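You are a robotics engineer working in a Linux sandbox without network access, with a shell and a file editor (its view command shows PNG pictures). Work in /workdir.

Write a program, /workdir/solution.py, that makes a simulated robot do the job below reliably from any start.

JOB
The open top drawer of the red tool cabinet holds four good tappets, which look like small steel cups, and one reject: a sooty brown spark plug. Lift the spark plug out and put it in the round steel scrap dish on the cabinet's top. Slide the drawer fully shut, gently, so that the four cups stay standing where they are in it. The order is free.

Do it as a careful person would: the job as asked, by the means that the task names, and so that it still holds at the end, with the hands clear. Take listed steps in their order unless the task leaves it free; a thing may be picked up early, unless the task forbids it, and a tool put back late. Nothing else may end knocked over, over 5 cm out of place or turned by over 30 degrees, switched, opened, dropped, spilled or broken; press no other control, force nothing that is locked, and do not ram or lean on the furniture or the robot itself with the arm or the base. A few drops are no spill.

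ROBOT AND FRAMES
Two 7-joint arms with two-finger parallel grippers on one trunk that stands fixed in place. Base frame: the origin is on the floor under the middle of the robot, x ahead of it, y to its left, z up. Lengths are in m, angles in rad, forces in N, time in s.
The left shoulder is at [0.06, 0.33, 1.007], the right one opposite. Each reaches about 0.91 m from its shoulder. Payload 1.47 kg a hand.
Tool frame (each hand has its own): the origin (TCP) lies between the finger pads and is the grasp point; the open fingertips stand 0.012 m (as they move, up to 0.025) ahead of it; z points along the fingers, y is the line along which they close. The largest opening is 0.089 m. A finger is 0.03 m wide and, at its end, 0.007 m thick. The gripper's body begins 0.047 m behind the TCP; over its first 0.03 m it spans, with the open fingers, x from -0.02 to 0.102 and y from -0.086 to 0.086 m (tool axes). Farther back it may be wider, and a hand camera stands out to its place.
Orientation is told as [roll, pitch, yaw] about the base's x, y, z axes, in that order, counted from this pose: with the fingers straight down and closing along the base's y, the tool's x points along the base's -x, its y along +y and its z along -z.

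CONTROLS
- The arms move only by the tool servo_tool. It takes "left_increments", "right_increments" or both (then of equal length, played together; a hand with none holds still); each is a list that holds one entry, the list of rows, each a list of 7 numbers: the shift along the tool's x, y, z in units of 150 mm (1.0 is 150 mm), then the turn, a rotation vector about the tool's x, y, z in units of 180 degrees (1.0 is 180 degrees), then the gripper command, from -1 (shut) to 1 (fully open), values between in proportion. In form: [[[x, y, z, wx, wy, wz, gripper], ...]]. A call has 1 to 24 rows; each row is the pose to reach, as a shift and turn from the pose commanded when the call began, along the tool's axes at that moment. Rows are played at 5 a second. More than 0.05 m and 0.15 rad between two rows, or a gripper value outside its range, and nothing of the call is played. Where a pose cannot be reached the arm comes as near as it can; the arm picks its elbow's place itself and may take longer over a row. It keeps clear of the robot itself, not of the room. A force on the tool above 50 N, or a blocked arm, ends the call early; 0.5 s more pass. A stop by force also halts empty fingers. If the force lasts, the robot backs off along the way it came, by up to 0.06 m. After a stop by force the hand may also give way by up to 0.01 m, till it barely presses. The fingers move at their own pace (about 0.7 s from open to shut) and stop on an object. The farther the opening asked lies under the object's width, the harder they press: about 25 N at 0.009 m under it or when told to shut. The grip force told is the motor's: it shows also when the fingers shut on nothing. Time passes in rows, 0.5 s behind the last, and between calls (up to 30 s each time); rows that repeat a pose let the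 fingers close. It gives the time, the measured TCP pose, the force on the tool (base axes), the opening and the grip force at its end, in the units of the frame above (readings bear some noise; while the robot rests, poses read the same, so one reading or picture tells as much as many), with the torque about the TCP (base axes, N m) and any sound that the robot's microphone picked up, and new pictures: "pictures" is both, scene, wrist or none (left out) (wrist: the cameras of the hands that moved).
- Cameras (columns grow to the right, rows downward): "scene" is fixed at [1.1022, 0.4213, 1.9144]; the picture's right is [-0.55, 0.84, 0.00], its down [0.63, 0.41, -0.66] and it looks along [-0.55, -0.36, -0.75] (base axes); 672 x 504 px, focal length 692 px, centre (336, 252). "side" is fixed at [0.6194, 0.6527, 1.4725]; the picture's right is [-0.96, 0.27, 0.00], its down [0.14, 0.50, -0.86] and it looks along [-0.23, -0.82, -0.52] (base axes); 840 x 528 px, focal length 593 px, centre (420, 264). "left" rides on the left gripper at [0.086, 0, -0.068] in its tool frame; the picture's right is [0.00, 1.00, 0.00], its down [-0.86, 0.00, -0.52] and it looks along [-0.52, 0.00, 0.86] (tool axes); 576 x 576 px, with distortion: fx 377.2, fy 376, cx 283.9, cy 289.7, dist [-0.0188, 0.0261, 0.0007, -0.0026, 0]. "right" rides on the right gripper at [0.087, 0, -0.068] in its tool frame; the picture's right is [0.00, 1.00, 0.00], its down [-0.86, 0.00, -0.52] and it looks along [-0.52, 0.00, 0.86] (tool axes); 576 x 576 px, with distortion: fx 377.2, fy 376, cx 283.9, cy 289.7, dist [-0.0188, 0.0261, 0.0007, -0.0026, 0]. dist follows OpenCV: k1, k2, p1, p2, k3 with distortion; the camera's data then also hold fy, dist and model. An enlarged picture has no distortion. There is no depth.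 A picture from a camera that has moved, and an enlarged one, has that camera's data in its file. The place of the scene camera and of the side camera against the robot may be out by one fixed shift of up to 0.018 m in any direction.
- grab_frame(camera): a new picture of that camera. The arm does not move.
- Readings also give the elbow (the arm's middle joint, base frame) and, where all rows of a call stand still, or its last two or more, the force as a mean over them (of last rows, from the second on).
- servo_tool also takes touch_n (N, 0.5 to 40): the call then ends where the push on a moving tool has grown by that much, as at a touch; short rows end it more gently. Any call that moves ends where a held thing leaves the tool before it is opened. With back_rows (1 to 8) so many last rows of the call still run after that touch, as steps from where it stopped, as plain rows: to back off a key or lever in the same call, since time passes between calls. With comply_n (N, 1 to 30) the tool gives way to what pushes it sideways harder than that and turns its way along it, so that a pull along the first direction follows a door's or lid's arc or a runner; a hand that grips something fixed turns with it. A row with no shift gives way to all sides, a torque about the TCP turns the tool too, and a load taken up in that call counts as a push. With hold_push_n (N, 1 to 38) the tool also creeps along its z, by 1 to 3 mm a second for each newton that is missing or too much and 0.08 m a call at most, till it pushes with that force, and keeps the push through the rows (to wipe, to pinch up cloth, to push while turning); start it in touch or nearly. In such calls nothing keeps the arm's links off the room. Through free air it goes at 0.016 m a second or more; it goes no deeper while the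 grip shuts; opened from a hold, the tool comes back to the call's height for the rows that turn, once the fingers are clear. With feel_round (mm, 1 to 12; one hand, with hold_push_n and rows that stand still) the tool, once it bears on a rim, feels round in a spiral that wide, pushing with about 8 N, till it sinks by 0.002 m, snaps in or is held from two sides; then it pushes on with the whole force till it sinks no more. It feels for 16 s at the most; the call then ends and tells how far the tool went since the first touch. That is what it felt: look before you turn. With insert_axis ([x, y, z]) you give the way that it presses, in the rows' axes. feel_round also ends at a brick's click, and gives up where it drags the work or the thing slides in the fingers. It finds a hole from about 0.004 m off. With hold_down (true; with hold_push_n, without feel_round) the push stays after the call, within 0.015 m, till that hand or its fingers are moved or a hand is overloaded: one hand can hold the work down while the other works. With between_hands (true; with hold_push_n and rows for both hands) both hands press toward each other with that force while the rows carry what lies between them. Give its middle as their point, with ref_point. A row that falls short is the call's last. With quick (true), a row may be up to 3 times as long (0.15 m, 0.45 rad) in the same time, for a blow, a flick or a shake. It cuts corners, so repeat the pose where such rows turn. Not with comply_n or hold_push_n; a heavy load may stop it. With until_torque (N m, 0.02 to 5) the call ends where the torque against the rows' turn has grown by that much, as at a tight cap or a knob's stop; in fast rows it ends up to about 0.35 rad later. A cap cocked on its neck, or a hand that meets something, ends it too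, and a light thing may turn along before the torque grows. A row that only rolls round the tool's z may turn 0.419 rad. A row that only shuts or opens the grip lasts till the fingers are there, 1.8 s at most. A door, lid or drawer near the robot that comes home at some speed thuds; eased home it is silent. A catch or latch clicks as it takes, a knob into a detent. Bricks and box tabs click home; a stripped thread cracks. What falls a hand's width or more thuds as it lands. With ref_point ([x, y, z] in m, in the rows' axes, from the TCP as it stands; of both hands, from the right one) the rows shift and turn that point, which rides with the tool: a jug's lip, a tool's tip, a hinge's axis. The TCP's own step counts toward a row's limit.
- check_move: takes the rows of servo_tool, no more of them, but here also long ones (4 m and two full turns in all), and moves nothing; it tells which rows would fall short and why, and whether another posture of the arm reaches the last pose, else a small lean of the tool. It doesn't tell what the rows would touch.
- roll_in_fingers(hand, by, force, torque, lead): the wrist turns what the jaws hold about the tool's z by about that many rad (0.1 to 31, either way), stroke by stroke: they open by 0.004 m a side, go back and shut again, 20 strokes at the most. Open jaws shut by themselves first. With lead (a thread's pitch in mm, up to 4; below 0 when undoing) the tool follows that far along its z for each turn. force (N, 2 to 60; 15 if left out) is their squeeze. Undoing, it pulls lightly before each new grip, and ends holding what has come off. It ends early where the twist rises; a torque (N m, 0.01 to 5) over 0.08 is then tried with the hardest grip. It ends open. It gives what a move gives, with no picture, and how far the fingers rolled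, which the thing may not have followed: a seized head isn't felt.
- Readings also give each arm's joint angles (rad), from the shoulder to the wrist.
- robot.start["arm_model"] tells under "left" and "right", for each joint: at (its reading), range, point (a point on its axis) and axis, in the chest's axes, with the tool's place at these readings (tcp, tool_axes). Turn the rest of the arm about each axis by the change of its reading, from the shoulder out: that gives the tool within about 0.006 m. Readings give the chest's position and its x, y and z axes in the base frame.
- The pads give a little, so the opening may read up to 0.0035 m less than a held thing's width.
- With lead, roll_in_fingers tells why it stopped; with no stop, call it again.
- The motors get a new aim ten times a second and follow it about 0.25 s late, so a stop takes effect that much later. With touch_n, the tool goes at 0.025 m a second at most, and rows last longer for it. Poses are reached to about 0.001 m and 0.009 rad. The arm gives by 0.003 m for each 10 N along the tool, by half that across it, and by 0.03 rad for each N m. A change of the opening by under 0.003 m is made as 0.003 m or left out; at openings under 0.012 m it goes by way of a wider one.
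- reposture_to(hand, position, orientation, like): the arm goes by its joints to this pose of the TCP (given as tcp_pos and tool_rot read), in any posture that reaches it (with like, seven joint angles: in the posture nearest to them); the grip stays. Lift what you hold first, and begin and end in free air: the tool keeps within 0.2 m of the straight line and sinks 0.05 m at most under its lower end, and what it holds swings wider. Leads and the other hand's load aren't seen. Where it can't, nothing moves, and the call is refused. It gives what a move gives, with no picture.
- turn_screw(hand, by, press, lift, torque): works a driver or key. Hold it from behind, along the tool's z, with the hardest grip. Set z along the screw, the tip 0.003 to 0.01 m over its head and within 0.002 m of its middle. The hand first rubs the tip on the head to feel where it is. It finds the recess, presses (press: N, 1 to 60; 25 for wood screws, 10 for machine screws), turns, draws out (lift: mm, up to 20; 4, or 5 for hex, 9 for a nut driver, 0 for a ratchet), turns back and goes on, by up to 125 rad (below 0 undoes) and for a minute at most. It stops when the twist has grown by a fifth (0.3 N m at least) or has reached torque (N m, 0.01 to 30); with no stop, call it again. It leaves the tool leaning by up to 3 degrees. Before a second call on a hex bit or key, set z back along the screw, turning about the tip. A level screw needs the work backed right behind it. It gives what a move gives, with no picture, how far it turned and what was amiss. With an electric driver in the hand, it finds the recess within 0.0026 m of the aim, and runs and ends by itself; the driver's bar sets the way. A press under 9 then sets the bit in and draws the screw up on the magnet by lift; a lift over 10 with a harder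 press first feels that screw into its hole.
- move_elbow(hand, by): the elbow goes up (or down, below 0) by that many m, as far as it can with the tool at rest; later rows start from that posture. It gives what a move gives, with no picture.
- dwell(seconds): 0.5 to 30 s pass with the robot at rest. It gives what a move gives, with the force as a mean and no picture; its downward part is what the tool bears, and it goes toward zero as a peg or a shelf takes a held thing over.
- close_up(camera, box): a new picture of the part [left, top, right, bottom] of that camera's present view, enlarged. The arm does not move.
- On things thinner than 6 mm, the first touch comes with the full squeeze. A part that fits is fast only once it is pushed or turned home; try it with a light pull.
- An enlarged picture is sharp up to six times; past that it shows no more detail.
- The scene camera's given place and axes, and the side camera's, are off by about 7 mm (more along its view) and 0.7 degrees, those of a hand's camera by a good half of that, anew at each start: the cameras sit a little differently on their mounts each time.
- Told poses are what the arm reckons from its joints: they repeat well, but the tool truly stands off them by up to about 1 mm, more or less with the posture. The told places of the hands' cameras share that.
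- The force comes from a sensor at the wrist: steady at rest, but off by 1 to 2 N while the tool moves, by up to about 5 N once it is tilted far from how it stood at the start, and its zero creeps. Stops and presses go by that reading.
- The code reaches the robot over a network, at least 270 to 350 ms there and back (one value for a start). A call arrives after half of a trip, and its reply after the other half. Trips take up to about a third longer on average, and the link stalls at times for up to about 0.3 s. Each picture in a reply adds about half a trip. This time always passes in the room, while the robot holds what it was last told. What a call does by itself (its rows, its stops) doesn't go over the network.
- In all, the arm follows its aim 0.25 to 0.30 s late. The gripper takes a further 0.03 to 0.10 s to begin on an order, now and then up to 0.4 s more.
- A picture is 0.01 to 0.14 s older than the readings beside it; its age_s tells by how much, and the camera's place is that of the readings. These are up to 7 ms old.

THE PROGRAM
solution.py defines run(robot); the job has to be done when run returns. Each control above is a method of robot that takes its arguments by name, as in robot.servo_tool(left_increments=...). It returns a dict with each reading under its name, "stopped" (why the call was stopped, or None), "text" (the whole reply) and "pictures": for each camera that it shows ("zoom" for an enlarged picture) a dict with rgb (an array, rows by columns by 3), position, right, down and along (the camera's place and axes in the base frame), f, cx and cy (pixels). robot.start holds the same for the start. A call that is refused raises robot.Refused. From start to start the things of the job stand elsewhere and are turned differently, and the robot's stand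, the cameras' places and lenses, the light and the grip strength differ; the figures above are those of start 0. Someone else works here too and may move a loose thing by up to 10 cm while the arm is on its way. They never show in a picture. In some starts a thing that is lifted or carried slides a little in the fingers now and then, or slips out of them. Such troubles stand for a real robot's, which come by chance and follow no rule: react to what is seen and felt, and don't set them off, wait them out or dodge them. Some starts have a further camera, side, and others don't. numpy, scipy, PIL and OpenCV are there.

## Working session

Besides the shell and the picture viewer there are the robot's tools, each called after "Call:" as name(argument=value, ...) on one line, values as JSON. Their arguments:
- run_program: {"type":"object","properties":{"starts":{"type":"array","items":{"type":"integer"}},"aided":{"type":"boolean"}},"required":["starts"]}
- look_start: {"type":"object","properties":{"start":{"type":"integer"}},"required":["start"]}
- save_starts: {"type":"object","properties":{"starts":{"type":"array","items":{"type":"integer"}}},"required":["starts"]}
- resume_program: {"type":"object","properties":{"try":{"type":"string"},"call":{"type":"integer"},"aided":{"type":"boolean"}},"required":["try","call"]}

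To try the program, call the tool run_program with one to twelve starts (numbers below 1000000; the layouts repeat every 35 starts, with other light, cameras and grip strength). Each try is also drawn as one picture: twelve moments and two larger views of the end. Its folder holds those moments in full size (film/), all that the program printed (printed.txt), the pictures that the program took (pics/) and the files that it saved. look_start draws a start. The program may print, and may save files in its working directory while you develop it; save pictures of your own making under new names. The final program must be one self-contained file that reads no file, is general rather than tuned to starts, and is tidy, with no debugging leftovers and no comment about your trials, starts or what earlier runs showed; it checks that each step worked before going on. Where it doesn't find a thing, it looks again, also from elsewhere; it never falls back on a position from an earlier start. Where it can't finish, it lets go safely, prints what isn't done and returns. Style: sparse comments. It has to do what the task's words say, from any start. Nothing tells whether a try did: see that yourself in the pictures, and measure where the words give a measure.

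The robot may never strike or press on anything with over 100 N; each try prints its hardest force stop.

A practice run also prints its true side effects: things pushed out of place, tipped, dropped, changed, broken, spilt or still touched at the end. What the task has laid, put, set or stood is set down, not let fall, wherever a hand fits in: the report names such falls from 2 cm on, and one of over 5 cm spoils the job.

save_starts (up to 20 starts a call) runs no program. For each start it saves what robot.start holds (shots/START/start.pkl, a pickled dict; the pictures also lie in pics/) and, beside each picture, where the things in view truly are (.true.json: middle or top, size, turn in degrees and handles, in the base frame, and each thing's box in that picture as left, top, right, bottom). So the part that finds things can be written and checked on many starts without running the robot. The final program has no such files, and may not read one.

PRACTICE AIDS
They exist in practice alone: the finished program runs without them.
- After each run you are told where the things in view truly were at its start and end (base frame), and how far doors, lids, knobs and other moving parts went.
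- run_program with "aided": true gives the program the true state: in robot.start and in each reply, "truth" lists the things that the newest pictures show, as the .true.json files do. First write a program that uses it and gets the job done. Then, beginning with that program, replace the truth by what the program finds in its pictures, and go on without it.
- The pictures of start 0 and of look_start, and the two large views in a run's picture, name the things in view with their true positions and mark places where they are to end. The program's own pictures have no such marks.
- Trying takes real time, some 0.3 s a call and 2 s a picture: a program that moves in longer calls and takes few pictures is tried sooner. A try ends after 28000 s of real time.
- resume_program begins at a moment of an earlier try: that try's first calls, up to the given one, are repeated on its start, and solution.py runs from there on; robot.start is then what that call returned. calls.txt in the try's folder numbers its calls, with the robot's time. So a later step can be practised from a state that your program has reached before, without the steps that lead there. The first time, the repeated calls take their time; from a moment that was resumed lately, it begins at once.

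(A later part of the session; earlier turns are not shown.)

```bash
cd /workdir && cat src/d_act.py
```

```text
# ---------------------------------------------------------------- moving

class Arm:
    def __init__(self, robot, name, readings):
        self.robot, self.name, self.readings = robot, name, readings
        self.reach = Reach(robot.start["arm_model"][name], np.array(robot.start["chest position"]))
        self.mount, self.opening, self.grasp = Mount(), WIDE_OPEN, None
        self.camera = self.pose.R.T @ (robot.start["pictures"][name]["position"] - self.pose.p)

    def read(self, key):
        return np.array(self.readings[f"{self.name}_{key}"])

    @property
    def pose(self):
        return Pose(self.read("tcp_pos"), Rotation.from_euler("xyz", self.read("tool_rot")).as_matrix() @ upright(np.pi))

    @property
    def width(self):
        return float(self.read("gripper_width"))

    @property
    def twist(self):
        return self.reach.twist_sign * self.read("joint angles")[6]

    def holds(self):
        return self.grasp is not None and 0.006 < self.width < 0.03 and self.read("grip_force") > 5

    def points(self, width=None):
        if width is not None:
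            return hand_points(width, self.camera)
        plug = [plug_points(self.grasp.body, self.grasp.axis)] if self.holds() else []
        return np.vstack([hand_points(self.width, self.camera)] + plug)

    def view(self, picture):
        pose, view = self.pose, View(picture, self.name)
        if self.width > 0.06 and len(self.mount.shots) < 4:
            self.mount.learn(View(picture), pose, self.width)
        view.position = view.position + self.mount.shift @ view.axes
        parts = finger_parts(self.width) + ([plug_points(self.grasp.body, self.grasp.axis)] if self.holds() else [])
        view.hide([pose.p + part @ pose.R.T for part in parts])
        return view

    def send(self, control, poses, **options):
        here, grip = self.pose, min(1.0, 2 * self.opening / WIDE_OPEN - 1)
        rows = [[*(here.R.T @ (q.p - here.p) / 0.15), *(Rotation.from_matrix(here.R.T @ q.R).as_rotvec() / np.pi), grip]
                for q in poses]
        try:
            return control(**{f"{self.name}_increments": [np.array(rows, float).tolist()]}, **options)
        except self.robot.Refused as refusal:
            raise Trouble(f"a move was refused: {refusal}") from refusal

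    def play(self, poses, touch=None):
        reply = self.send(self.robot.servo_tool, poses, **({"touch_n": touch} if touch else {}))
        self.readings.update(reply)
        return reply["stopped"]

    def grip(self, width):
        self.opening = width
        self.play([self.pose] * 4)

    def follow(self, path, step, touch=None):
        """Go along a path in rows of at most this step; tell why it was stopped, if it was."""
        poses, last = [], self.pose
        for q, after in zip(path, path[1:] + [None]):
            if after is None or not after.near(last, step, min(0.12, 8 * step)):
                poses.append(q)
                last = q
        for chunk in np.array_split(poses, -(-len(poses) // 24)):
            if "fall short" in self.send(self.robot.check_move, chunk)["text"]:
                self.reach.failed.append(path[-1])
                raise Trouble(f"the {self.name} arm cannot follow a path")
            stopped = self.play(chunk, touch)
            if stopped:
                return stopped
        if not self.pose.near(path[-1], 0.002, 0.015) and self.pose.near(path[-1], 0.03, 0.12):
            return self.play(path[-1:], touch)
        return None

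    def push(self, way, stages, limit):
        """Push along a line, in stages of (end, step); tell whether a force above the limit ended it."""
        start, idle = self.pose, self.read("contact_force")
        for end, step in stages:
            while (left := end - (self.pose.p - start.p) @ way) > 2 * step:
                ends = end - left + step * np.arange(1, min(24, int(left / step)) + 1)
                rows = [self.reach.stretched(start.shifted(way * distance)) for distance in ends]
                if self.play(rows, limit) or (idle - self.read("contact_force")) @ way > limit:
                    return True
                if not self.pose.near(rows[-1], 0.008, 0.1):
                    raise Trouble(f"the {self.name} hand fell short in a push")
        return False

    def move(self, goal, step=0.03, touch=None):
        path = self.reach.path(self.pose, goal, self.twist, min(0.004, step / 2))
        stopped = self.follow(path, step, touch)
        if stopped or not self.pose.near(path[-1], 0.005, 0.04):
            self.reach.failed.append(goal)
            raise Trouble(f"the {self.name} hand did not get there: {stopped or 'it fell short'}")

    def ease(self, goal):
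        """A slow move that ends at a touch."""
        self.move(goal, 0.012, touch=8)

    def travel(self, goal, terrain, gap=0.03):
        """Up, across as low as the gap allows, and down."""
        start, points = self.pose, self.points()
        for z in np.arange(max(start.p[2], goal.p[2]), 1.35, 0.004):
            ends = [self.reach.stretched(q.at_height(z)) for q in (start, goal)]
            if (terrain.clear(ends, points, ROOMY, gap)
                    and terrain.clear(self.reach.path(*ends, self.twist, 0.012), points, ROOMY, gap)):
                break
        else:
            raise Trouble("there is no free way")
        if z > start.p[2] + 0.001:
            self.ease(ends[0]) if start.p[2] < DISH_Z + 0.05 else self.move(ends[0])
        self.move(ends[1], 0.02 if self.holds() else 0.03)
        if z > goal.p[2] + 0.001:
            self.ease(goal) if goal.p[2] < DISH_Z + 0.05 else self.move(goal)


# ---------------------------------------------------------------- the job

class Job:
    def __init__(self, robot):
        self.robot, self.readings = robot, dict(robot.start)
        self.arms = [Arm(robot, name, self.readings) for name in HANDS]
        self.fixed = [name for name in robot.start["pictures"] if name not in HANDS]
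        self.cabinet = self.dish = None
        self.cups, self.clutter = [], np.zeros((0, 3))

    def terrain(self, opening=None, spare=None, nuts=None):
        cabinet = self.cabinet if opening is None else replace(self.cabinet, opening=opening)
        cups = [cup + (cabinet.opening - self.cabinet.opening) * cabinet.out for cup in self.cups
                if not (spare and spare.distance(cup) < CUP_R + 0.002)]
        clutter = self.clutter
        for point, radius in [(self.dish, DISH_R + 0.02)] + ([(spare.middle, 0.05)] if spare else []):
            clutter = clutter[apart(clutter, point) > radius]
        return Terrain(cabinet, self.dish, cups, clutter, nuts)

    def picture(self, camera):
        return self.robot.grab_frame(camera=camera)["pictures"][camera]

    def fixed_views(self):
        return [View(self.picture(name)) for name in self.fixed]

    def look(self, *arms):
        """New views from these hands; they also correct the places of the cabinet and the cups."""
        views = [arm.view(self.picture(arm.name)) for arm in arms]
        if self.cabinet:
            self.cabinet = fit_cabinet(views, self.cabinet)
            self.note_cups(views)
        return views

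    def note_cups(self, views):
        middle = self.cabinet.point(self.cabinet.opening / 2, 0, FLOOR_Z)
        for view in sorted(views, key=lambda v: -np.linalg.norm(v.position - middle)):
            cups = find_cups(view, self.cabinet)
            self.cups = cups + [old for old in self.cups if all(apart(old, new) > 2 * CUP_R for new in cups)]

    def note_dish(self, views):
        found = [(*find_dish(view, self.cabinet), view) for view in views]
        found = [(score + 0.15 * bool(view.hand), point) for point, score, view in found
                 if score > (0.42 if apart(point, self.dish) < 0.025 else 0.55)]
        if found:
            self.dish = max(found, key=lambda f: f[0])[1]
        return bool(found)

    def note_plug(self, views, places=("drawer", "top", "dish")):
        found = [(find_plug(view, self.cabinet, place, self.dish), view) for view in views for place in places
                 if view.hand or place != "dish"]
        found = [(plug.score + 0.15 * bool(view.hand), plug) for plug, view in found if plug and plug.score > 0.42]
        return max(found, key=lambda f: f[0])[1] if found else None

    def survey(self):
        """Find the cabinet and the dish, looking from further places where that is needed."""
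        views = [arm.view(self.robot.start["pictures"][arm.name]) for arm in self.arms]
        views += [View(self.robot.start["pictures"][name]) for name in self.fixed]
        self.cabinet = find_cabinet(views)
        for arm, bearing in itertools.product(self.arms, (0, 0.7)):
            if self.cabinet:
                break
            side = np.sign(arm.reach.shoulder[1])
            p = arm.reach.shoulder + 0.36 * level(side * bearing) + 0.27 * UP
            arm.move(Pose(p, upright(side * bearing + np.clip(arm.twist, -2.7, 2.7))))
            views += self.look(arm) + self.fixed_views()
            self.cabinet = find_cabinet(views)
        if not self.cabinet:
            raise Trouble("the cabinet was not found")
        self.note_cups([view for view in views if view.hand])
        self.dish = self.cabinet.point(-DEPTH / 2, 0, DISH_Z)
        if not self.note_dish(views):
            self.search_dish()
        self.clutter = find_clutter(views, self.cabinet, self.dish)

    def other(self, arm):
        return next(other for other in self.arms if other is not arm)

    def park(self, arm):
        bearing = 0.45 * np.sign(arm.reach.shoulder[1])
        p = arm.reach.shoulder + 0.32 * level(bearing) + 0.23 * UP
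        if np.linalg.norm(arm.pose.p - p) > 0.02:
            arm.travel(Pose(p, upright(bearing + np.clip(arm.twist, -2.6, 2.6))), self.terrain())

    def peer(self, point, arm=None):
        """Bring a hand's camera over a point and look."""
        arm = arm or min(self.arms, key=lambda a: a.reach.radius(point))
        self.park(self.other(arm))
        bearing = arm.reach.bearing(point)
        radius = np.clip(arm.reach.radius(point) - 0.04, 0.3, 0.62)
        p = np.append((arm.reach.shoulder + radius * level(bearing))[:2], 1.14)
        twist = np.clip(wrap(self.cabinet.yaw - bearing), -2.7, 2.7)
        arm.travel(Pose(p, upright(bearing + twist)), self.terrain(), 0.05)
        if not arm.holds() and arm.width < 0.08:
            arm.grip(WIDE_OPEN)
        return self.look(arm)

    def search_dish(self, arm=None):
        if self.note_dish(self.fixed_views()):
            return
        for point in [self.dish] + [self.cabinet.point(-0.15, v, MAT_Z) for v in (0, 0.2, -0.2)]:
            if self.note_dish(self.peer(point, arm)):
                return
        raise Trouble("the dish was not found")

    def search_plug(self):
        """Look from where the hands are, then from over the dish, the drawer and the top."""
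        views = self.look(*self.arms) + self.fixed_views()
        self.note_dish(views)
        plug = self.note_plug(views)
        spots = [(self.cabinet.opening / 2, v) for v in (0, 0.2, -0.2)] + [(-0.18, v) for v in (0.17, -0.17)]
        for point in [self.dish] + [self.cabinet.point(u, v, FLOOR_Z) for u, v in spots]:
            if plug:
                break
            views = self.peer(point)
            self.note_dish(views)
            plug = self.note_plug(views)
        return plug

    def plan_in_dish(self, arm, terrain, grasp, spread=0.0):
        if spread:
            shifts = grid(*[np.linspace(-spread, spread, 9)] * 2, [0]).T
            shifts = shifts[np.linalg.norm(shifts, axis=1) < 1.05 * spread]
        else:
            shifts = -np.outer([0, 0.008, 0.016], level(arm.reach.bearing(self.dish)))
        return plan_release(arm, terrain, grasp, self.dish + shifts, 40 * np.linalg.norm(shifts, axis=1), DISH_FLOOR_Z)

    def plan_on_top(self, arm, terrain):
        """A free place on the top, best near the other arm."""
        spots = self.cabinet.point(*grid((-0.07, -0.15), np.arange(-0.24, 0.25, 0.06)), MAT_Z)
        spots = spots[apart(spots, self.dish) > DISH_R + 0.07]
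        return plan_release(arm, terrain, arm.grasp, spots, 30 * ramp(self.other(arm).reach.radius(spots), 0.6, 1.6), MAT_Z)

    def choose_grasp(self, plug, arms):
        """The arm and grasp that serve best for both taking and laying; (None, None) if there is none."""
        terrain, best = self.terrain(spare=plug), (np.inf, None, None)
        for arm in arms:
            for grasp in plan_grasps(arm, terrain, plug):
                cost = grasp.cost
                if cost + 2 < best[0]:
                    release = self.plan_in_dish(arm, terrain, grasp)
                    cost += release[0] if release else 16 + 30 * (plug.place == "top")
                    if cost < best[0]:
                        best = cost, arm, grasp
        return best[1:]

    def pick(self, plug):
        """Close in on the plug, looking anew at each stop, and grip it; give up if it must be sought again."""
        arm = grasp = None
        for _ in range(8):
            if grasp is None:
                arm, grasp = self.choose_grasp(plug, self.arms)
                depth = self.cabinet.local(plug.middle)[0]
                cramped = plug.place == "drawer" and depth < 0.08 and (grasp is None or grasp.cost > 5)
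                if cramped and self.draw_out(0.11 - depth):
                    return
                if grasp is None:
                    self.nudge(plug)
                    return
            self.park(self.other(arm))
            above = grasp.pose.at_height(HOVER_Z)
            close = grasp.pose.shifted(UP * 0.035)
            if arm.pose.near(close, 0.012, 0.12):
                break
            if arm.pose.near(arm.reach.stretched(above), 0.025, 0.25):
                arm.grip(grasp.width)
                arm.move(above)
                arm.ease(close)
            else:
                arm.travel(above, self.terrain(spare=plug))
                if arm.width < 0.08:
                    arm.grip(WIDE_OPEN)
            seen = self.note_plug(self.look(arm), [plug.place])
            if seen is None:
                self.rise(arm)
                self.park(arm)
                return
            moved = apart(seen.body, plug.body)
            if moved < 0.004 and seen.axis @ plug.axis > 0.995 and arm.width < 0.06:
                grasp = replace(grasp, pose=grasp.pose.shifted(seen.body - plug.body))
            else:
                grasp = self.choose_grasp(seen, [arm])[1] if moved < 0.03 else None
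            plug = seen
        else:
            raise Trouble("the hand did not get to the spark plug")
        if abs(arm.width - grasp.width) > 0.004:
            arm.grip(grasp.width)
        arm.ease(close)
        arm.move(grasp.pose, 0.005, touch=8)
        arm.grasp = grasp
        arm.grip(0)
        if not arm.holds():
            arm.grasp = None
            arm.grip(grasp.width)
            raise Trouble("the fingers missed the spark plug")

    def nudge(self, plug):
        """Push the plug clear, unless a closer look shows that it can be taken where it lies."""
        plug = self.note_plug(self.peer(plug.body), [plug.place]) or plug
        if self.choose_grasp(plug, self.arms)[1]:
            return
        terrain = self.terrain(spare=plug)
        plans = [(*plan, arm) for arm in self.arms if (plan := plan_nudge(arm, terrain, plug))]
        if not plans:
            raise Trouble("the fingers cannot get at the spark plug")
        _, start, end, arm = min(plans, key=lambda plan: plan[0])
        self.park(self.other(arm))
        arm.travel(start.at_height(HOVER_Z), terrain)
        arm.grip(0)
        arm.ease(start.shifted(0.03 * UP))
        arm.move(start, 0.004, touch=5)
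        arm.move(end, 0.003, touch=5)
        self.rise(arm)

    def draw_out(self, by):
        """Open the drawer further, as far as its runners and the robot's own place allow."""
        wanted = min(TRAVEL - 0.015, self.cabinet.opening + by)
        for arm in self.arms:
            u, v = self.cabinet.local(arm.reach.shoulder)
            if abs(v) < PANEL_V + 0.08:
                wanted = min(wanted, u - HANDLE_DEPTH - 0.09)
        if wanted < self.cabinet.opening + 0.02:
            return False
        self.slide(wanted)
        return True

    def deliver(self, arm):
        """Lay the held plug in the dish (True), or on the top for the other arm if this one cannot reach."""
        for _ in range(5):
            terrain, dish = self.terrain(), self.dish
            release = self.plan_in_dish(arm, terrain, arm.grasp)
            if release is None:
                self.lay_on_top(arm)
                return False
            self.carry(arm, release[1].shifted(-0.03 * release[1].R[:, 0] + 0.034 * UP), terrain)
            view, = self.look(arm)
            if not self.note_dish([view]):
                self.search_dish(arm)
            elif apart(self.dish, dish) < 0.02:
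                terrain = self.terrain(nuts=find_nuts(view, self.cabinet, self.dish))
                release = self.plan_in_dish(arm, terrain, arm.grasp, spread=0.024)
                if release:
                    self.let_go(arm, release[1], terrain)
                    return True
        raise Trouble("the hand did not get over the dish")

    def lay_on_top(self, arm):
        terrain = self.terrain()
        release = self.plan_on_top(arm, terrain)
        if release is None:
            raise Trouble("there is no place to lay the spark plug")
        self.let_go(arm, release[1], terrain)

    def carry(self, arm, goal, terrain):
        arm.travel(goal, terrain, 0.011)
        if not arm.holds():
            raise Trouble("the spark plug slipped out of the fingers")

    def let_go(self, arm, pose, terrain):
        start = pose.shifted(0.036 * UP)
        self.carry(arm, start, terrain)
        stopped = arm.follow(arm.reach.path(start, pose, arm.twist, 0.001), 0.003, touch=3)
        if stopped and arm.holds() and arm.pose.p[2] > pose.p[2] + 0.018:
            arm.reach.failed.append(pose)
            raise Trouble("something is in the way of laying the spark plug down")
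        arm.grip(max(arm.width, HEXAGON_WIDTH) + PLAY)
        arm.grasp = None
        self.rise(arm)

    def rise(self, arm):
        if arm.pose.p[2] < HOVER_Z - 0.005:
            arm.ease(arm.pose.at_height(HOVER_Z))
        if not arm.holds():
            arm.grasp = None
            arm.grip(WIDE_OPEN)

    def scrap_plug(self):
        """Seek, take and lay the plug until it is seen in the dish."""
        laid = False
        for _ in range(16):
            try:
                if holder := next((arm for arm in self.arms if arm.holds()), None):
                    laid = self.deliver(holder)
                elif plug := self.search_plug():
                    if plug.place == "dish":
                        return
                    laid = False
                    self.pick(plug)
                elif laid:
                    print("the spark plug was laid in the dish, but it cannot be made out there")
                    return
                elif not self.draw_out(TRAVEL):
                    break
            except Trouble as trouble:
                self.recover(trouble)
        raise Trouble("the spark plug was not found or could not be carried")

    def slide(self, opening):
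        """Slide the drawer with the shut fingers, slowly. True if it came to bear on a stop."""
        sign = 1 if opening > max(self.cabinet.opening, 0) else -1
        before, after = self.terrain(), self.terrain(opening)
        plans = [(*plan, arm) for arm in self.arms if (plan := plan_stroke(arm, before, after, sign))]
        if not plans:
            raise Trouble("no hand reaches the drawer")
        _, contact, arm = min(plans, key=lambda plan: plan[0])
        self.park(self.other(arm))
        arm.travel(contact.shifted(0.12 * UP - RUN_UP * sign * self.cabinet.out), before)
        self.look(arm)
        way, length = sign * self.cabinet.out, RUN_UP + sign * (opening - self.cabinet.opening)
        start = contact.shifted(self.cabinet.front - before.cabinet.front - RUN_UP * way)
        arm.grip(0)
        arm.ease(start)
        stages = [(RUN_UP + 0.01, 0.002), (length - 0.03, 0.005), (length + (0 if opening else 0.025), 0.002)]
        try:
            stopped = arm.push(way, stages, limit=12)
        finally:
            moved = max(0, (arm.pose.p - start.p) @ way - RUN_UP)
            self.cups = [cup + moved * way for cup in self.cups]
            self.cabinet = replace(self.cabinet, opening=max(0, self.cabinet.opening + sign * moved))
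            arm.move(arm.pose.shifted(-0.025 * way), 0.005)
        self.rise(arm)
        self.look(arm)
        return stopped

    def shut_drawer(self):
        for _ in range(4):
            try:
                if self.slide(0) and self.cabinet.opening < 0.005:
                    return
            except Trouble as trouble:
                self.recover(trouble)
        raise Trouble(f"it seems to stay {self.cabinet.opening:.3f} m open")

    def recover(self, trouble):
        print("trying again:", trouble)
        for arm in self.arms:
            with suppress(Trouble):
                self.rise(arm)

    def withdraw(self):
        """Lay down what is still held, on the top or where it came from, and take the hands away."""
        for arm in self.arms:
            with suppress(Trouble):
                if arm.holds():
                    self.lay_on_top(arm)
            with suppress(Trouble):
                if arm.holds():
                    self.let_go(arm, arm.grasp.pose, self.terrain())
            try:
                self.rise(arm)
                self.park(arm)
            except Trouble as trouble:
                print(f"not done: taking the {arm.name} hand away ({trouble})")


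def run(robot):
    job = Job(robot)
    steps = [("finding the cabinet and the dish", job.survey),
             ("putting the spark plug in the dish", job.scrap_plug),
             ("shutting the drawer", job.shut_drawer)]
    try:
        while steps:
            steps[0][1]()
            steps.pop(0)
    except Trouble as trouble:
        print(f"not done: {'; '.join(name for name, _ in steps)} ({trouble})")
    if job.cabinet:
        job.withdraw()
```

```bash
cd /workdir && cat src/dbg.py src/stage.py src/kinds.py; ls runs | tail -5; ls runs/014; cat tcase.py | head -40
```

```text
# ---- debug
import traceback as _tb
_run = run
_T = {}
import builtins as _b
_log = []
def print(*a, **k):
    line = ' '.join(map(str, a)); _log.append(line)
    if not line.startswith((' ', '>')): _b.print(line[:300])
def _truth(r):
    t = r.get('truth') if hasattr(r, 'get') else None
    if not t: return
    if isinstance(t, dict): t = [x for v in t.values() for x in (v['things'] if isinstance(v, dict) else v)]
    for x in t: _T[x['name']] = x
class _Spy:
    def __init__(s, robot):
        s._r = robot; s.start = robot.start; s.Refused = robot.Refused; _truth(robot.start)
    def __getattr__(s, name):
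        f = getattr(s._r, name)
        def g(**kw):
            r = f(**kw); _truth(r)
            if name == 'servo_tool': s.last = r
            if name == 'check_move':
                if 'fall short' in r['text']: print('   CHECK', r['text'][:400])
            elif name == 'grab_frame':
                print('   frame', kw['camera'], 't', r.get('t'))
            else:
                h = 'left' if 'left_increments' in kw or kw.get('hand') == 'left' else 'right'
                n = len(kw.get(h + '_increments', [[]])[0])
                snd = [l for l in r['text'].split('\n') if 'sound' in l.lower() or 'heard' in l.lower()]
                print('   %s %s n%d t%.1f p%s F%s w%.4f g%.0f q7 %.2f %s %s' % (name[:5], h[0], n, r['t'], r[h + '_tcp_pos'], r[h + '_contact_force'], r[h + '_gripper_width'], r[h + '_grip_force'], r[h + '_joint angles'][6], r['stopped'] or '', snd or ''))
            return r
        return g
def _stage(r): return r
def _wrap(cls, name, after=None):
    f = getattr(cls, name)
    def g(self, *a, **k):
        if not after: print('>', name, *[x.name for x in a if isinstance(x, Arm)])
        r = f(self, *a, **k)
        if after: after(self, r, *a)
        return r
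    setattr(cls, name, g)
def _cab(job, r, *a):
    c = job.cabinet
    if not c: return
    s = '  cab %.4f %.4f %.4f open %.4f cups %s' % (c.x, c.y, c.yaw, c.opening, [np.round(c.local(p), 3).tolist() for p in job.cups])
    d = _T.get('top tool cabinet drawer')
    if d:
        ax = unit(np.array(d['axis'])); o = np.array(d['handles'][0]) - ax * (d['now'] + .032)
        s += ' ERR u %.4f v %.4f yaw %.4f open %.4f' % (*(-np.array(c.local(o))), wrap(c.yaw - np.arctan2(ax[1], ax[0])), c.opening - d['now'])
    print(s, 'mount', [np.round(x.mount.shift, 4).tolist() for x in job.arms])
def _plug(job, r, *a):
    s = '  plug %s' % (r and '%s %s hd %.1f sc %.2f' % (r.place, np.round(r.middle, 4), np.degrees(np.arctan2(r.axis[1], r.axis[0])), r.score))
    t = _T.get('sooty spark plug')
    if t and r: s += ' ERR %s true yaw %s' % (np.round(r.middle - t['centre'], 4), t['yaw'])
    print(s)
def _dish(job, r, *a):
    s = '  dish %s %s' % (r, job.dish is not None and np.round(job.dish, 4))
    t = _T.get('steel parts dish')
    if t and r: s += ' ERR %s' % np.round(job.dish - t['centre'], 4)[:2]
    print(s)
def _grasp(job, r, *a):
    arm, g = r
    print('  grasp', arm and (arm.name, round(g.cost, 2), g.width, np.round(g.body, 4), 'tilt', np.round(np.degrees(np.linalg.norm(arm.reach.split(g.pose.p, g.pose.R)[0])))))
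for _n in ('search_plug', 'pick', 'draw_out', 'nudge', 'deliver', 'lay_on_top', 'let_go', 'slide', 'peer', 'search_dish'): _wrap(Job, _n)
_wrap(Job, 'look', _cab); _wrap(Job, 'survey', _cab); _wrap(Job, 'note_plug', _plug); _wrap(Job, 'note_dish', _dish); _wrap(Job, 'choose_grasp', _grasp)
def _rel(job, r, arm, terrain, g, *a):
    if r and arm.holds():
        q = r[1]; m = q.p + q.R @ (g.body + PLUG_MIDDLE * g.axis)
        print('  release cost %.1f tilt %.0f tw %.2f fall %.4f off %s' % (r[0], np.degrees(np.linalg.norm(arm.reach.split(q.p, q.R)[0])), arm.reach.split(q.p, q.R)[1], m[2] - DISH_FLOOR_Z - PLUG_R, np.round(m - job.dish, 3)[:2]))
_wrap(Job, 'plan_in_dish', _rel)
_fn = find_nuts
def find_nuts(view, cabinet, dish):
    import pickle; pickle.dump((view.cam, view.position, np.uint8(view.free), cabinet.__dict__, dish), open('nuts.pkl', 'wb'))
    return _fn(view, cabinet, dish)
def run(robot):
    try: _run(_stage(_Spy(robot)))
    except Exception: print(_tb.format_exc()[-290:]); print(' ' + _tb.format_exc())
    finally:
        open('log.txt', 'w').write('\n'.join(_log) + '\n')
        _b.print(' '.join(l.split()[1] for l in _log if l.startswith('>')), '| grasps', sum(l.startswith('  grasp') for l in _log))


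def _fresh(spy, job):
    for a in job.arms: job.rise(a); job.park(a)
    st = dict(spy.start); st.update(spy.last)
    st['pictures'] = {n: spy.grab_frame(camera=n)['pictures'][n] for n in spy.start['pictures']}
    spy.start = st
    print('> STAGED')
    return spy

def _stage(spy):
    rng = np.random.default_rng(int(spy.start['pictures']['scene']['rgb'].sum()))
    kind = _KINDS[rng.integers(len(_KINDS))]
    print('kind', kind)
    if kind in ('in', 'out'):
        job = Job(spy); job.survey(); o = 0.22 - rng.uniform(.04, .1) if kind == 'in' else 0.36
        print('opening', o); job.slide(o)
        return _fresh(spy, job)
    if kind == 'move':
        job = Job(spy); job.survey(); plug = job.search_plug()
        job.pick(plug)
        arm = next(a for a in job.arms if a.holds()); g = arm.grasp; ter = job.terrain()
        for _ in range(999):
            mid = plug.middle + rng.uniform(.04, .1) * level(rng.uniform(0, 7)); Q = turn(UP * rng.uniform(-1.6, 1.6))
            q = Pose(mid + Q @ (g.pose.p - plug.middle) + .003 * UP, Q @ g.pose.R)
            if np.isfinite(arm.reach.cost(q.p, q.R)) and abs(arm.reach.split(q.p, q.R)[1]) < 2.7 and ter.clear([q], np.vstack([arm.points(.034), arm.points()]), TIGHT): break
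        print('moved to', np.round(job.cabinet.local(mid), 3), np.round(np.degrees(Rotation.from_matrix(Q).as_rotvec()[2])))
        arm.travel(q.shifted(.15 * UP), ter); arm.ease(q.shifted(.036 * UP)); job.let_go(arm, q, ter)
        return _fresh(spy, job)
    if kind.startswith('drop'):
        play = Arm.play; state = {'done': False}
        z, frac = rng.uniform(.9, 1.0), rng.uniform(.1, .6)
        def dropping(self, poses, touch=None):
            if not state['done'] and self.holds():
                k = None
                if kind == 'drop_low' and poses[-1].p[2] > z: k = next(k for k, q in enumerate(poses) if q.p[2] > z)
                if kind == 'drop_way' and apart(poses[-1].p, self.pose.p) > .05: k = int(frac * len(poses))
                if k is not None:
                    state['done'] = True; play(self, poses[:k + 1], touch); print('dropped at', self.pose.p)
                    self.opening = .026; play(self, [self.pose] * 3); self.opening = 0; play(self, [self.pose] * 4)
                    return 'staged drop'
            return play(self, poses, touch)
        Arm.play = dropping
    if kind == 'belief':
        deliver, pick = Job.deliver, Job.pick; state = set()
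        def d(self, arm):
            if 'd' not in state:
                state.add('d'); self.dish = self.dish + .1 * level(rng.uniform(0, 7)); print('dish belief', self.dish)
            return deliver(self, arm)
        def p(self, plug):
            if 'p' not in state:
                state.add('p'); plug = replace(plug, body=plug.body + rng.uniform(.04, .09) * level(self.cabinet.yaw + rng.uniform(-.6, .6))); print('plug belief', plug.middle)
            return pick(self, plug)
        Job.deliver, Job.pick = d, p
    return spy
_KINDS = ['drop_low','drop_way','drop_way']
014_start22
014_start3
014_start32
014_start6
014_start9
import types,pickle,time,sys
exec(open('src/a_head.py').read()+open('src/b_see.py').read()+open('src/c_plan.py').read()+open('src/d_act.py').read())
from truth import truth,frame
def true_cab(th):
    h,a,b=frame(th); d=th['top tool cabinet drawer'][0]['now']; o=h-a*(d+.032)
    return Cabinet(o[0],o[1],np.arctan2(a[1],a[0]),d)
_c={}
def mkjob(i,opening=.22):
    if i not in _c:
        s=pickle.load(open(f'shots/{i}/start.pkl','rb')); job=Job(types.SimpleNamespace(start=s)); job.survey(); _c[i]=job
    job=_c[i]; th=truth(i); job.cabinet=replace(true_cab(th),opening=opening); job.dish=np.append(th['steel parts dish'][0]['centre'][:2],DISH_Z)
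    job.cups=[job.cabinet.point(opening-.121,v,CUP_Z) for v in (.2,0,-.08,-.16)]
    return job
def mk(mid,hd,place):
    ax=level(np.radians(hd)); return Plug(np.array(mid)-PLUG_MIDDLE*ax,ax,place,1)
CASES=[(3,.22,[.556,.069,.8475],-47,'drawer'),(6,.22,[.48,.555,.9705],149,'top'),(10,.22,[.31,-.477,.9705],81,'top'),(12,.22,[.667,-.001,.9705],108,'top'),(21,.22,[.832,-.087,.9705],108,'top'),(32,.2555,[.557,.056,.8475],-66,'drawer')]
def desc(arm,g):
    tilt,tw=arm.reach.split(g.pose.p,g.pose.R)
    return '%s cost %.1f w %.3f body %s tilt %2.0f tw %5.2f'%(arm.name,g.cost,g.width,np.round(g.body,3),np.degrees(np.linalg.norm(tilt)),tw)
if __name__=='__main__':
    lift=can_lift
    for i,o,mid,hd,place in CASES:
        job=mkjob(i,o); plug=mk(mid,hd,place); out=[]
        for can_lift in (lift,lambda *a:True):
            t=time.time(); arm,g=job.choose_grasp(plug,job.arms); out.append(g and desc(arm,g))
        print(i,np.round(job.cabinet.local(plug.middle),3),out,'%.1f'%(time.time()-t))ls: cannot access 'runs/014': No such file or directory
```

```bash
cd /workdir && grep -vE '^   (servo|frame)' runs/014_start12/log.txt | cut -c1-170 | sed -n 1,120p
```

```text
kind drop_way
  dish True [ 0.7558 -0.065   1.002 ] ERR [-0.0062 -0.001 ]
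  cab 0.6976 0.0787 2.3532 open 0.2172 cups [[0.097, -0.164], [0.097, -0.084], [0.097, -0.003], [0.096, 0.197]] ERR u 0.0004 v 0.0005 yaw -0.0030 open -0.0028 mount [[0.0
> search_plug
  cab 0.6979 0.0783 2.3524 open 0.2176 cups [[0.097, -0.164], [0.097, -0.083], [0.097, -0.003], [0.097, 0.197]] ERR u -0.0001 v 0.0006 yaw -0.0038 open -0.0024 mount [[0.
  dish True [ 0.756  -0.0655  1.002 ] ERR [-0.006  -0.0015]
  plug drawer [0.5842 0.0486 0.8475] hd 131.8 sc 0.76 ERR [-0.0028 -0.0014 -0.0005] true yaw -135.0
> pick
  grasp ('right', np.float64(0.25), np.float64(0.044), array([0.    , 0.    , 0.0149]), 'tilt', np.float64(0.0))
  cab 0.6967 0.0795 2.3538 open 0.2159 cups [[0.099, -0.081], [0.099, -0.001], [0.098, 0.199], [0.095, -0.164]] ERR u 0.0016 v 0.0006 yaw -0.0024 open -0.0041 mount [[0.0
  plug drawer [0.5863 0.0501 0.8475] hd 134.9 sc 0.88 ERR [-0.0007  0.0001 -0.0005] true yaw -135.0
  grasp ('right', np.float64(0.52), np.float64(0.044), array([0.005 , 0.    , 0.0156]), 'tilt', np.float64(4.0))
  cab 0.6967 0.0795 2.3538 open 0.2159 cups [[0.099, -0.081], [0.099, -0.001], [0.098, 0.199], [0.095, -0.164]] ERR u 0.0016 v 0.0006 yaw -0.0024 open -0.0041 mount [[0.0
  plug drawer [0.5891 0.0487 0.8475] hd 134.9 sc 0.75 ERR [ 0.0021 -0.0013 -0.0005] true yaw -135.0
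> deliver right
  release cost 5.8 tilt 20 tw 1.56 fall 0.0133 off [0. 0.]
dropped at [ 0.6594 -0.007   1.0474]
trying again: the right hand did not get there: staged drop
> search_plug
  cab 0.6964 0.0798 2.3554 open 0.2156 cups [[0.099, -0.081], [0.099, -0.001], [0.098, 0.199], [0.094, -0.164]] ERR u 0.0019 v 0.0006 yaw -0.0008 open -0.0044 mount [[0.0
  dish True [ 0.7593 -0.0624  1.002 ] ERR [-0.0027  0.0016]
  plug top [ 0.6692 -0.0022  0.9705] hd 124.5 sc 0.71 ERR [ 0.0022 -0.0022 -0.0005] true yaw -142.0
> pick
  grasp ('right', np.float64(3.17), np.float64(0.044), array([-0.01  , -0.    ,  0.0173]), 'tilt', np.float64(6.0))
  cab 0.7002 0.0760 2.3541 open 0.2169 cups [[0.099, 0.0], [0.098, 0.2], [0.104, -0.081], [0.1, -0.164]] ERR u -0.0034 v 0.0006 yaw -0.0021 open -0.0031 mount [[0.0007, 0
  plug top [0.6658 0.0011 0.9705] hd 124.4 sc 0.81 ERR [-0.0012  0.0011 -0.0005] true yaw -142.0
  grasp ('right', np.float64(7.14), np.float64(0.044), array([0.0136, 0.    , 0.0148]), 'tilt', np.float64(24.0))
  cab 0.6989 0.0830 2.3575 open 0.2110 cups [[0.093, 0.004], [0.093, 0.204], [0.098, -0.077], [0.094, -0.16]] ERR u 0.0025 v -0.0035 yaw 0.0013 open -0.0090 mount [[0.000
  plug top [ 0.6702 -0.0049  0.9705] hd 123.1 sc 0.57 ERR [ 0.0032 -0.0049 -0.0005] true yaw -142.0
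  grasp ('right', np.float64(2.86), np.float64(0.044), array([-0.01  , -0.    ,  0.0169]), 'tilt', np.float64(4.0))
  cab 0.7029 0.0791 2.3571 open 0.2167 cups [[0.099, 0.003], [0.1, 0.202], [0.103, -0.077], [0.099, -0.16]] ERR u -0.0031 v -0.0035 yaw 0.0009 open -0.0033 mount [[0.0007
  plug top [0.6652 0.002  0.9705] hd 124.6 sc 0.80 ERR [-0.0018  0.002  -0.0005] true yaw -142.0
  grasp ('right', np.float64(7.13), np.float64(0.044), array([0.0136, 0.    , 0.0148]), 'tilt', np.float64(24.0))
  cab 0.6994 0.0835 2.3565 open 0.2111 cups [[0.093, 0.004], [0.094, 0.203], [0.098, -0.077], [0.094, -0.16]] ERR u 0.0024 v -0.0041 yaw 0.0003 open -0.0089 mount [[0.000
  plug top [ 0.6699 -0.0037  0.9705] hd 123.0 sc 0.56 ERR [ 0.0029 -0.0037 -0.0005] true yaw -142.0
  grasp ('right', np.float64(2.87), np.float64(0.044), array([-0.01  ,  0.    ,  0.0169]), 'tilt', np.float64(4.0))
  cab 0.7034 0.0795 2.3562 open 0.2174 cups [[0.099, 0.004], [0.099, 0.203], [0.104, -0.077], [0.099, -0.16]] ERR u -0.0032 v -0.0041 yaw 0.0000 open -0.0026 mount [[0.00
  plug top [0.6649 0.0032 0.9705] hd 124.5 sc 0.80 ERR [-0.0021  0.0032 -0.0005] true yaw -142.0
  grasp ('right', np.float64(7.24), np.float64(0.044), array([0.0138, 0.    , 0.015 ]), 'tilt', np.float64(16.0))
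  cab 0.6994 0.0833 2.3557 open 0.2120 cups [[0.094, 0.004], [0.093, 0.203], [0.098, -0.077], [0.094, -0.16]] ERR u 0.0023 v -0.0040 yaw -0.0005 open -0.0080 mount [[0.00
  plug top [ 0.6691 -0.0031  0.9705] hd 123.0 sc 0.60 ERR [ 0.0021 -0.0031 -0.0005] true yaw -142.0
  grasp ('right', np.float64(3.17), np.float64(0.044), array([-0.01  , -0.    ,  0.0173]), 'tilt', np.float64(6.0))
  cab 0.7034 0.0793 2.3552 open 0.2176 cups [[0.099, 0.004], [0.099, 0.204], [0.104, -0.077], [0.1, -0.16]] ERR u -0.0033 v -0.0040 yaw -0.0010 open -0.0024 mount [[0.000
  plug top [0.6658 0.001  0.9705] hd 125.9 sc 0.81 ERR [-0.0012  0.001  -0.0005] true yaw -142.0
  grasp ('right', np.float64(6.34), np.float64(0.044), array([-0.0138, -0.    ,  0.017 ]), 'tilt', np.float64(16.0))
  cab 0.7035 0.0791 2.3547 open 0.2179 cups [[0.1, 0.006], [0.099, 0.203], [0.104, -0.077], [0.1, -0.16]] ERR u -0.0036 v -0.0040 yaw -0.0015 open -0.0021 mount [[0.0007,
  plug top [6.659e-01 9.000e-04 9.705e-01] hd 125.9 sc 0.83 ERR [-0.0011  0.0009 -0.0005] true yaw -142.0
trying again: the hand did not get to the spark plug
> search_plug
  cab 0.7034 0.0792 2.3537 open 0.1965 cups [[0.1, -0.075], [0.1, 0.003], [0.099, 0.203], [0.1, -0.16]] ERR u -0.0034 v -0.0040 yaw -0.0025 open -0.0235 mount [[0.0007, 0
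  dish True [ 0.7618 -0.0645  1.002 ] ERR [-0.0002 -0.0005]
  plug top [6.665e-01 3.000e-04 9.705e-01] hd 125.9 sc 0.83 ERR [-0.0005  0.0003 -0.0005] true yaw -142.0
> pick
  grasp ('right', np.float64(4.68), np.float64(0.044), array([0.0138, 0.    , 0.015 ]), 'tilt', np.float64(16.0))
  cab 0.6996 0.0830 2.3540 open 0.1911 cups [[0.095, -0.075], [0.095, 0.003], [0.093, 0.203], [0.095, -0.16]] ERR u 0.0019 v -0.0040 yaw -0.0022 open -0.0289 mount [[0.00
  plug top [ 0.6692 -0.0034  0.9705] hd 122.9 sc 0.61 ERR [ 0.0022 -0.0034 -0.0005] true yaw -142.0
  grasp ('right', np.float64(3.17), np.float64(0.044), array([-0.01  , -0.    ,  0.0173]), 'tilt', np.float64(6.0))
  cab 0.7033 0.0794 2.3552 open 0.2066 cups [[0.099, 0.004], [0.099, 0.204], [0.1, -0.075], [0.1, -0.16]] ERR u -0.0032 v -0.0040 yaw -0.0010 open -0.0134 mount [[0.0007,
  plug top [0.6657 0.0011 0.9705] hd 125.9 sc 0.81 ERR [-0.0013  0.0011 -0.0005] true yaw -142.0
  grasp ('right', np.float64(6.34), np.float64(0.044), array([-0.0138, -0.    ,  0.017 ]), 'tilt', np.float64(16.0))
  cab 0.7036 0.0790 2.3547 open 0.2071 cups [[0.1, 0.005], [0.099, 0.203], [0.1, -0.075], [0.1, -0.16]] ERR u -0.0036 v -0.0040 yaw -0.0015 open -0.0129 mount [[0.0007, 0
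  plug top [6.660e-01 8.000e-04 9.705e-01] hd 125.9 sc 0.83 ERR [-0.001   0.0008 -0.0005] true yaw -142.0
> deliver right
  release cost 5.4 tilt 20 tw -0.78 fall 0.0105 off [0. 0.]
  cab 0.7035 0.0791 2.3538 open 0.2070 cups [[0.1, 0.005], [0.099, 0.203], [0.1, -0.075], [0.1, -0.16]] ERR u -0.0036 v -0.0040 yaw -0.0024 open -0.0130 mount [[0.0007, 0
  dish True [ 0.7647 -0.0646  1.002 ] ERR [ 0.0027 -0.0006]
  release cost 3.0 tilt 20 tw -0.26 fall 0.0037 off [-0.006 -0.018]
> let_go right
> search_plug
  cab 0.7034 0.0793 2.3556 open 0.2068 cups [[0.1, 0.005], [0.099, 0.203], [0.1, -0.075], [0.1, -0.16]] ERR u -0.0033 v -0.0040 yaw -0.0006 open -0.0132 mount [[0.0007, 0
  dish True [ 0.7648 -0.0643  1.002 ] ERR [ 0.0028 -0.0003]
  plug dish [ 0.7611 -0.0857  0.9865] hd -174.0 sc 0.72 ERR [ 0.0011 -0.0027 -0.0005] true yaw -82.0
> slide
  cab 0.7036 0.0791 2.3556 open 0.2221 cups [[0.104, -0.159], [0.101, -0.078], [0.101, 0.003], [0.101, 0.204]] ERR u -0.0036 v -0.0040 yaw -0.0006 open 0.0021 mount [[0.0
  cab 0.7014 0.0813 2.3565 open -0.0008 cups [[-0.118, -0.159], [-0.121, -0.078], [-0.121, 0.003], [-0.12, 0.204]] ERR u -0.0006 v -0.0033 yaw 0.0004 open -0.0008 mount [
```

```bash
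cd /workdir && grep -vE '^   (servo|frame)|^  cab' runs/014_start20/log.txt | cut -c1-170 | sed -n 1,120p
```

```text
kind drop_way
  dish True [ 0.615  -0.1721  1.002 ] ERR [-0.      0.0019]
> search_plug
  dish True [ 0.6152 -0.1721  1.002 ] ERR [0.0002 0.0019]
  plug drawer [0.5865 0.0478 0.8475] hd 134.9 sc 0.77 ERR [-0.0005 -0.0022 -0.0005] true yaw -135.0
> pick
  grasp ('right', np.float64(0.52), np.float64(0.044), array([0.005 , 0.    , 0.0156]), 'tilt', np.float64(4.0))
  plug drawer [0.5862 0.0496 0.8475] hd 134.9 sc 0.88 ERR [-0.0008 -0.0004 -0.0005] true yaw -135.0
  grasp ('right', np.float64(0.52), np.float64(0.044), array([0.005 , 0.    , 0.0156]), 'tilt', np.float64(4.0))
  plug drawer [0.5883 0.0475 0.8475] hd 134.9 sc 0.71 ERR [ 0.0013 -0.0025 -0.0005] true yaw -135.0
> deliver right
  release cost 4.3 tilt 0 tw 1.82 fall 0.0087 off [0. 0.]
dropped at [ 0.6007 -0.0437  1.0441]
trying again: the right hand did not get there: staged drop
> search_plug
  dish True [ 0.6157 -0.1721  1.002 ] ERR [0.0007 0.0019]
  plug top [ 0.6161 -0.0568  0.9705] hd 124.5 sc 0.70 ERR [ 0.0021 -0.0028 -0.0005] true yaw -166.0
> pick
  grasp ('right', np.float64(1.25), np.float64(0.044), array([-0.01  ,  0.    ,  0.0149]), 'tilt', np.float64(0.0))
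  plug top [ 0.6101 -0.0466  0.9705] hd 124.4 sc 0.78 ERR [-0.0039  0.0074 -0.0005] true yaw -166.0
  grasp ('right', np.float64(5.17), np.float64(0.044), array([-0.0047, -0.    ,  0.0216]), 'tilt', np.float64(20.0))
  plug top [ 0.6068 -0.043   0.9705] hd 125.8 sc 0.71 ERR [-0.0072  0.011  -0.0005] true yaw -166.0
  grasp ('right', np.float64(5.5), np.float64(0.044), array([-0.027 ,  0.    ,  0.0149]), 'tilt', np.float64(0.0))
  plug top [ 0.6101 -0.0467  0.9705] hd 124.3 sc 0.78 ERR [-0.0039  0.0073 -0.0005] true yaw -166.0
  grasp ('right', np.float64(5.16), np.float64(0.044), array([-0.0047, -0.    ,  0.0216]), 'tilt', np.float64(20.0))
  plug top [ 0.6067 -0.0429  0.9705] hd 125.8 sc 0.72 ERR [-0.0073  0.0111 -0.0005] true yaw -166.0
  grasp ('right', np.float64(5.5), np.float64(0.044), array([-0.027 ,  0.    ,  0.0149]), 'tilt', np.float64(0.0))
  plug top [ 0.6099 -0.0465  0.9705] hd 124.3 sc 0.79 ERR [-0.0041  0.0075 -0.0005] true yaw -166.0
  grasp ('right', np.float64(5.16), np.float64(0.044), array([-0.0047, -0.    ,  0.0216]), 'tilt', np.float64(20.0))
  plug top [ 0.6077 -0.0449  0.9705] hd 127.3 sc 0.71 ERR [-0.0063  0.0091 -0.0005] true yaw -166.0
  grasp ('right', np.float64(6.2), np.float64(0.034), array([-0.027 , -0.    ,  0.0149]), 'tilt', np.float64(0.0))
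  plug top [ 0.6098 -0.0464  0.9705] hd 124.3 sc 0.78 ERR [-0.0042  0.0076 -0.0005] true yaw -166.0
  grasp ('right', np.float64(5.16), np.float64(0.044), array([-0.0047, -0.    ,  0.0216]), 'tilt', np.float64(20.0))
  plug top [ 0.6083 -0.0445  0.9705] hd 125.8 sc 0.70 ERR [-0.0057  0.0095 -0.0005] true yaw -166.0
  grasp ('right', np.float64(5.5), np.float64(0.044), array([-0.027 ,  0.    ,  0.0149]), 'tilt', np.float64(0.0))
trying again: the hand did not get to the spark plug
> search_plug
  dish True [ 0.5963 -0.1789  1.002 ] ERR [-0.0187 -0.0049]
  plug top [ 0.6082 -0.0444  0.9705] hd 125.7 sc 0.70 ERR [-0.0058  0.0096 -0.0005] true yaw -166.0
> pick
  grasp ('right', np.float64(5.5), np.float64(0.044), array([-0.027 , -0.    ,  0.0149]), 'tilt', np.float64(0.0))
  plug top [ 0.6098 -0.0464  0.9705] hd 124.3 sc 0.78 ERR [-0.0042  0.0076 -0.0005] true yaw -166.0
  grasp ('right', np.float64(5.2), np.float64(0.034), array([-0.027 ,  0.    ,  0.0149]), 'tilt', np.float64(0.0))
  plug top [ 0.6074 -0.0427  0.9705] hd 124.1 sc 0.68 ERR [-0.0066  0.0113 -0.0005] true yaw -166.0
  grasp ('right', np.float64(5.5), np.float64(0.044), array([-0.027 ,  0.    ,  0.0149]), 'tilt', np.float64(0.0))
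> deliver right
  release cost 4.2 tilt 0 tw -1.28 fall 0.0089 off [0. 0.]
  dish True [ 0.6154 -0.1717  1.002 ] ERR [0.0004 0.0023]
  release cost 4.2 tilt 0 tw -1.28 fall 0.0089 off [0. 0.]
  dish True [ 0.6154 -0.1714  1.002 ] ERR [0.0004 0.0026]
  release cost 3.7 tilt 6 tw 0.77 fall 0.0058 off [ 0.012 -0.018]
> let_go right
> search_plug
  dish True [ 0.6145 -0.1727  1.002 ] ERR [-0.0005  0.0013]
  plug dish [ 0.6192 -0.1902  0.9865] hd -133.6 sc 0.71 ERR [-0.0048 -0.0032 -0.0005] true yaw -40.0
> slide
```

```bash
cd /workdir && cat tfit.py | head -50; ls runs/014_start12/pics | head -60; grep -nE 'frame|^  cab|^>' runs/014_start12/log.txt | cut -c1-60 | sed -n 1,70p
```

```text
import pickle,json,numpy as np,cv2,sys,importlib
from multiprocessing import Pool
import solution as S
data=pickle.load(open('my/fitdata.pkl','rb'))
CR=np.array([[0,1,0],[-0.857,0,-0.515],[-0.515,0,0.857]])
def mkview(cam,f,w,mt):
    j=json.load(open(f[:-4]+'.json')); j['rgb']=cv2.imread(f)[...,::-1]
    v=S.View(j,cam); R=v.axes.T@CR; p=v.position-R@[.0865,0,-.068]
    v.position=v.position+np.array(mt)@v.axes
    parts=S.finger_parts(w)
    if .015<w<.03: parts=parts+[S.plug_points(np.array([0,0,.015]),np.array([1.,0,0])),S.plug_points(np.array([0,0,.015]),np.array([-1.,0,0]))]
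    v.hide([p+q@R.T for q in parts]); return v
def err(c,t):
    u,v=t.local(np.array([c.x,c.y,0])); return np.array([u,v,S.wrap(c.yaw-t.yaw),u+c.opening-t.opening])
def one(k):
    d=data[k]; t=S.Cabinet(*d['truth']); views=[mkview(*v) for v in d['views']]; out=[]
    for du,dp in ((0,0),(.02,-.006),(-.02,.006),(.01,.02),(-.01,-.02)):
        p=t.point(du,0,0); c=S.Cabinet(p[0],p[1],t.yaw,max(0,t.opening-du+dp))
        if 1: c=S.fit_cabinet(views,c)
        else:
            for span in (.014,.007): c=S.fit_cabinet(views,c,span)
        out.append(err(c,t))
    return out
if __name__=='__main__':
    cv2.setNumThreads(1)
    with Pool(8) as P: E=np.array(P.map(one,range(len(data))))*1000
    pickle.dump(E,open('my/fitE.pkl','wb'))
    kind=np.array([d['step']+('_shut' if d['truth'][3]<.01 else '') for d in data])
    np.set_printoptions(precision=1,suppress=True,linewidth=200)
    for kd in sorted(set(kind)):
        e=E[kind==kd]; print('%-14s n%3d'%(kd,len(e)),'rms0',np.sqrt((e[:,0]**2).mean(0)),'max0',abs(e[:,0]).max(0),'max u',abs(e[:,1:,0]).max(0),'max panel',abs(e[:,1:,3]).max(0))
    e=E[kind=='slide_shut']; print('opening when shut',np.percentile(e[...,3]-e[...,0],[0,5,50,95,100],axis=0))
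000_left.json
000_left.png
000_right.json
000_right.png
000_scene.json
000_scene.png
000_side.json
000_side.png
001_left.json
001_left.png
002_right.json
002_right.png
003_scene.json
003_scene.png
004_side.json
004_side.png
015_right.json
015_right.png
023_right.json
023_right.png
043_left.json
043_left.png
044_right.json
044_right.png
045_scene.json
045_scene.png
046_side.json
046_side.png
052_right.json
052_right.png
059_right.json
059_right.png
068_right.json
068_right.png
077_right.json
077_right.png
083_right.json
083_right.png
092_right.json
092_right.png
098_right.json
098_right.png
105_right.json
105_right.png
111_left.json
111_left.png
112_right.json
112_right.png
113_scene.json
113_scene.png
114_side.json
114_side.png
120_right.json
120_right.png
126_right.json
126_right.png
132_right.json
132_right.png
146_right.json
146_right.png
3:  cab 0.6976 0.0787 2.3532 open 0.2172 cups [[0.097, -0.16
4:> search_plug
5:   frame left t None
6:   frame right t None
7:  cab 0.6979 0.0783 2.3524 open 0.2176 cups [[0.097, -0.16
8:   frame scene t None
9:   frame side t None
12:> pick
18:   frame right t None
19:  cab 0.6967 0.0795 2.3538 open 0.2159 cups [[0.099, -0.0
25:   frame right t None
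26:  cab 0.6967 0.0795 2.3538 open 0.2159 cups [[0.099, -0.0
31:> deliver right
42:> search_plug
43:   frame left t None
44:   frame right t None
45:  cab 0.6964 0.0798 2.3554 open 0.2156 cups [[0.099, -0.0
46:   frame scene t None
47:   frame side t None
50:> pick
54:   frame right t None
55:  cab 0.7002 0.0760 2.3541 open 0.2169 cups [[0.099, 0.0]
60:   frame right t None
61:  cab 0.6989 0.0830 2.3575 open 0.2110 cups [[0.093, 0.00
67:   frame right t None
68:  cab 0.7029 0.0791 2.3571 open 0.2167 cups [[0.099, 0.00
74:   frame right t None
75:  cab 0.6994 0.0835 2.3565 open 0.2111 cups [[0.093, 0.00
80:   frame right t None
81:  cab 0.7034 0.0795 2.3562 open 0.2174 cups [[0.099, 0.00
87:   frame right t None
88:  cab 0.6994 0.0833 2.3557 open 0.2120 cups [[0.094, 0.00
93:   frame right t None
94:  cab 0.7034 0.0793 2.3552 open 0.2176 cups [[0.099, 0.00
100:   frame right t None
101:  cab 0.7035 0.0791 2.3547 open 0.2179 cups [[0.1, 0.006
107:> search_plug
108:   frame left t None
109:   frame right t None
110:  cab 0.7034 0.0792 2.3537 open 0.1965 cups [[0.1, -0.07
111:   frame scene t None
112:   frame side t None
115:> pick
119:   frame right t None
120:  cab 0.6996 0.0830 2.3540 open 0.1911 cups [[0.095, -0.
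125:   frame right t None
126:  cab 0.7033 0.0794 2.3552 open 0.2066 cups [[0.099, 0.0
132:   frame right t None
133:  cab 0.7036 0.0790 2.3547 open 0.2071 cups [[0.1, 0.005
138:> deliver right
143:   frame right t None
144:  cab 0.7035 0.0791 2.3538 open 0.2070 cups [[0.1, 0.005
147:> let_go right
154:> search_plug
155:   frame left t None
156:   frame right t None
157:  cab 0.7034 0.0793 2.3556 open 0.2068 cups [[0.1, 0.005
158:   frame scene t None
159:   frame side t None
162:> slide
168:   frame left t None
169:  cab 0.7036 0.0791 2.3556 open 0.2221 cups [[0.104, -0.
179:   frame left t None
180:  cab 0.7014 0.0813 2.3565 open -0.0008 cups [[-0.118, -
```

```bash
cd /workdir && python3 -c "
import cv2,numpy as np
ims=[cv2.imread('runs/014_start12/pics/'+n+'.png') for n in ('043_left','111_left','112_right','120_right')]
cv2.imwrite('my/v.png',np.vstack([np.hstack(ims[:2]),np.hstack(ims[2:])]))"
```

```text
(no output)
```

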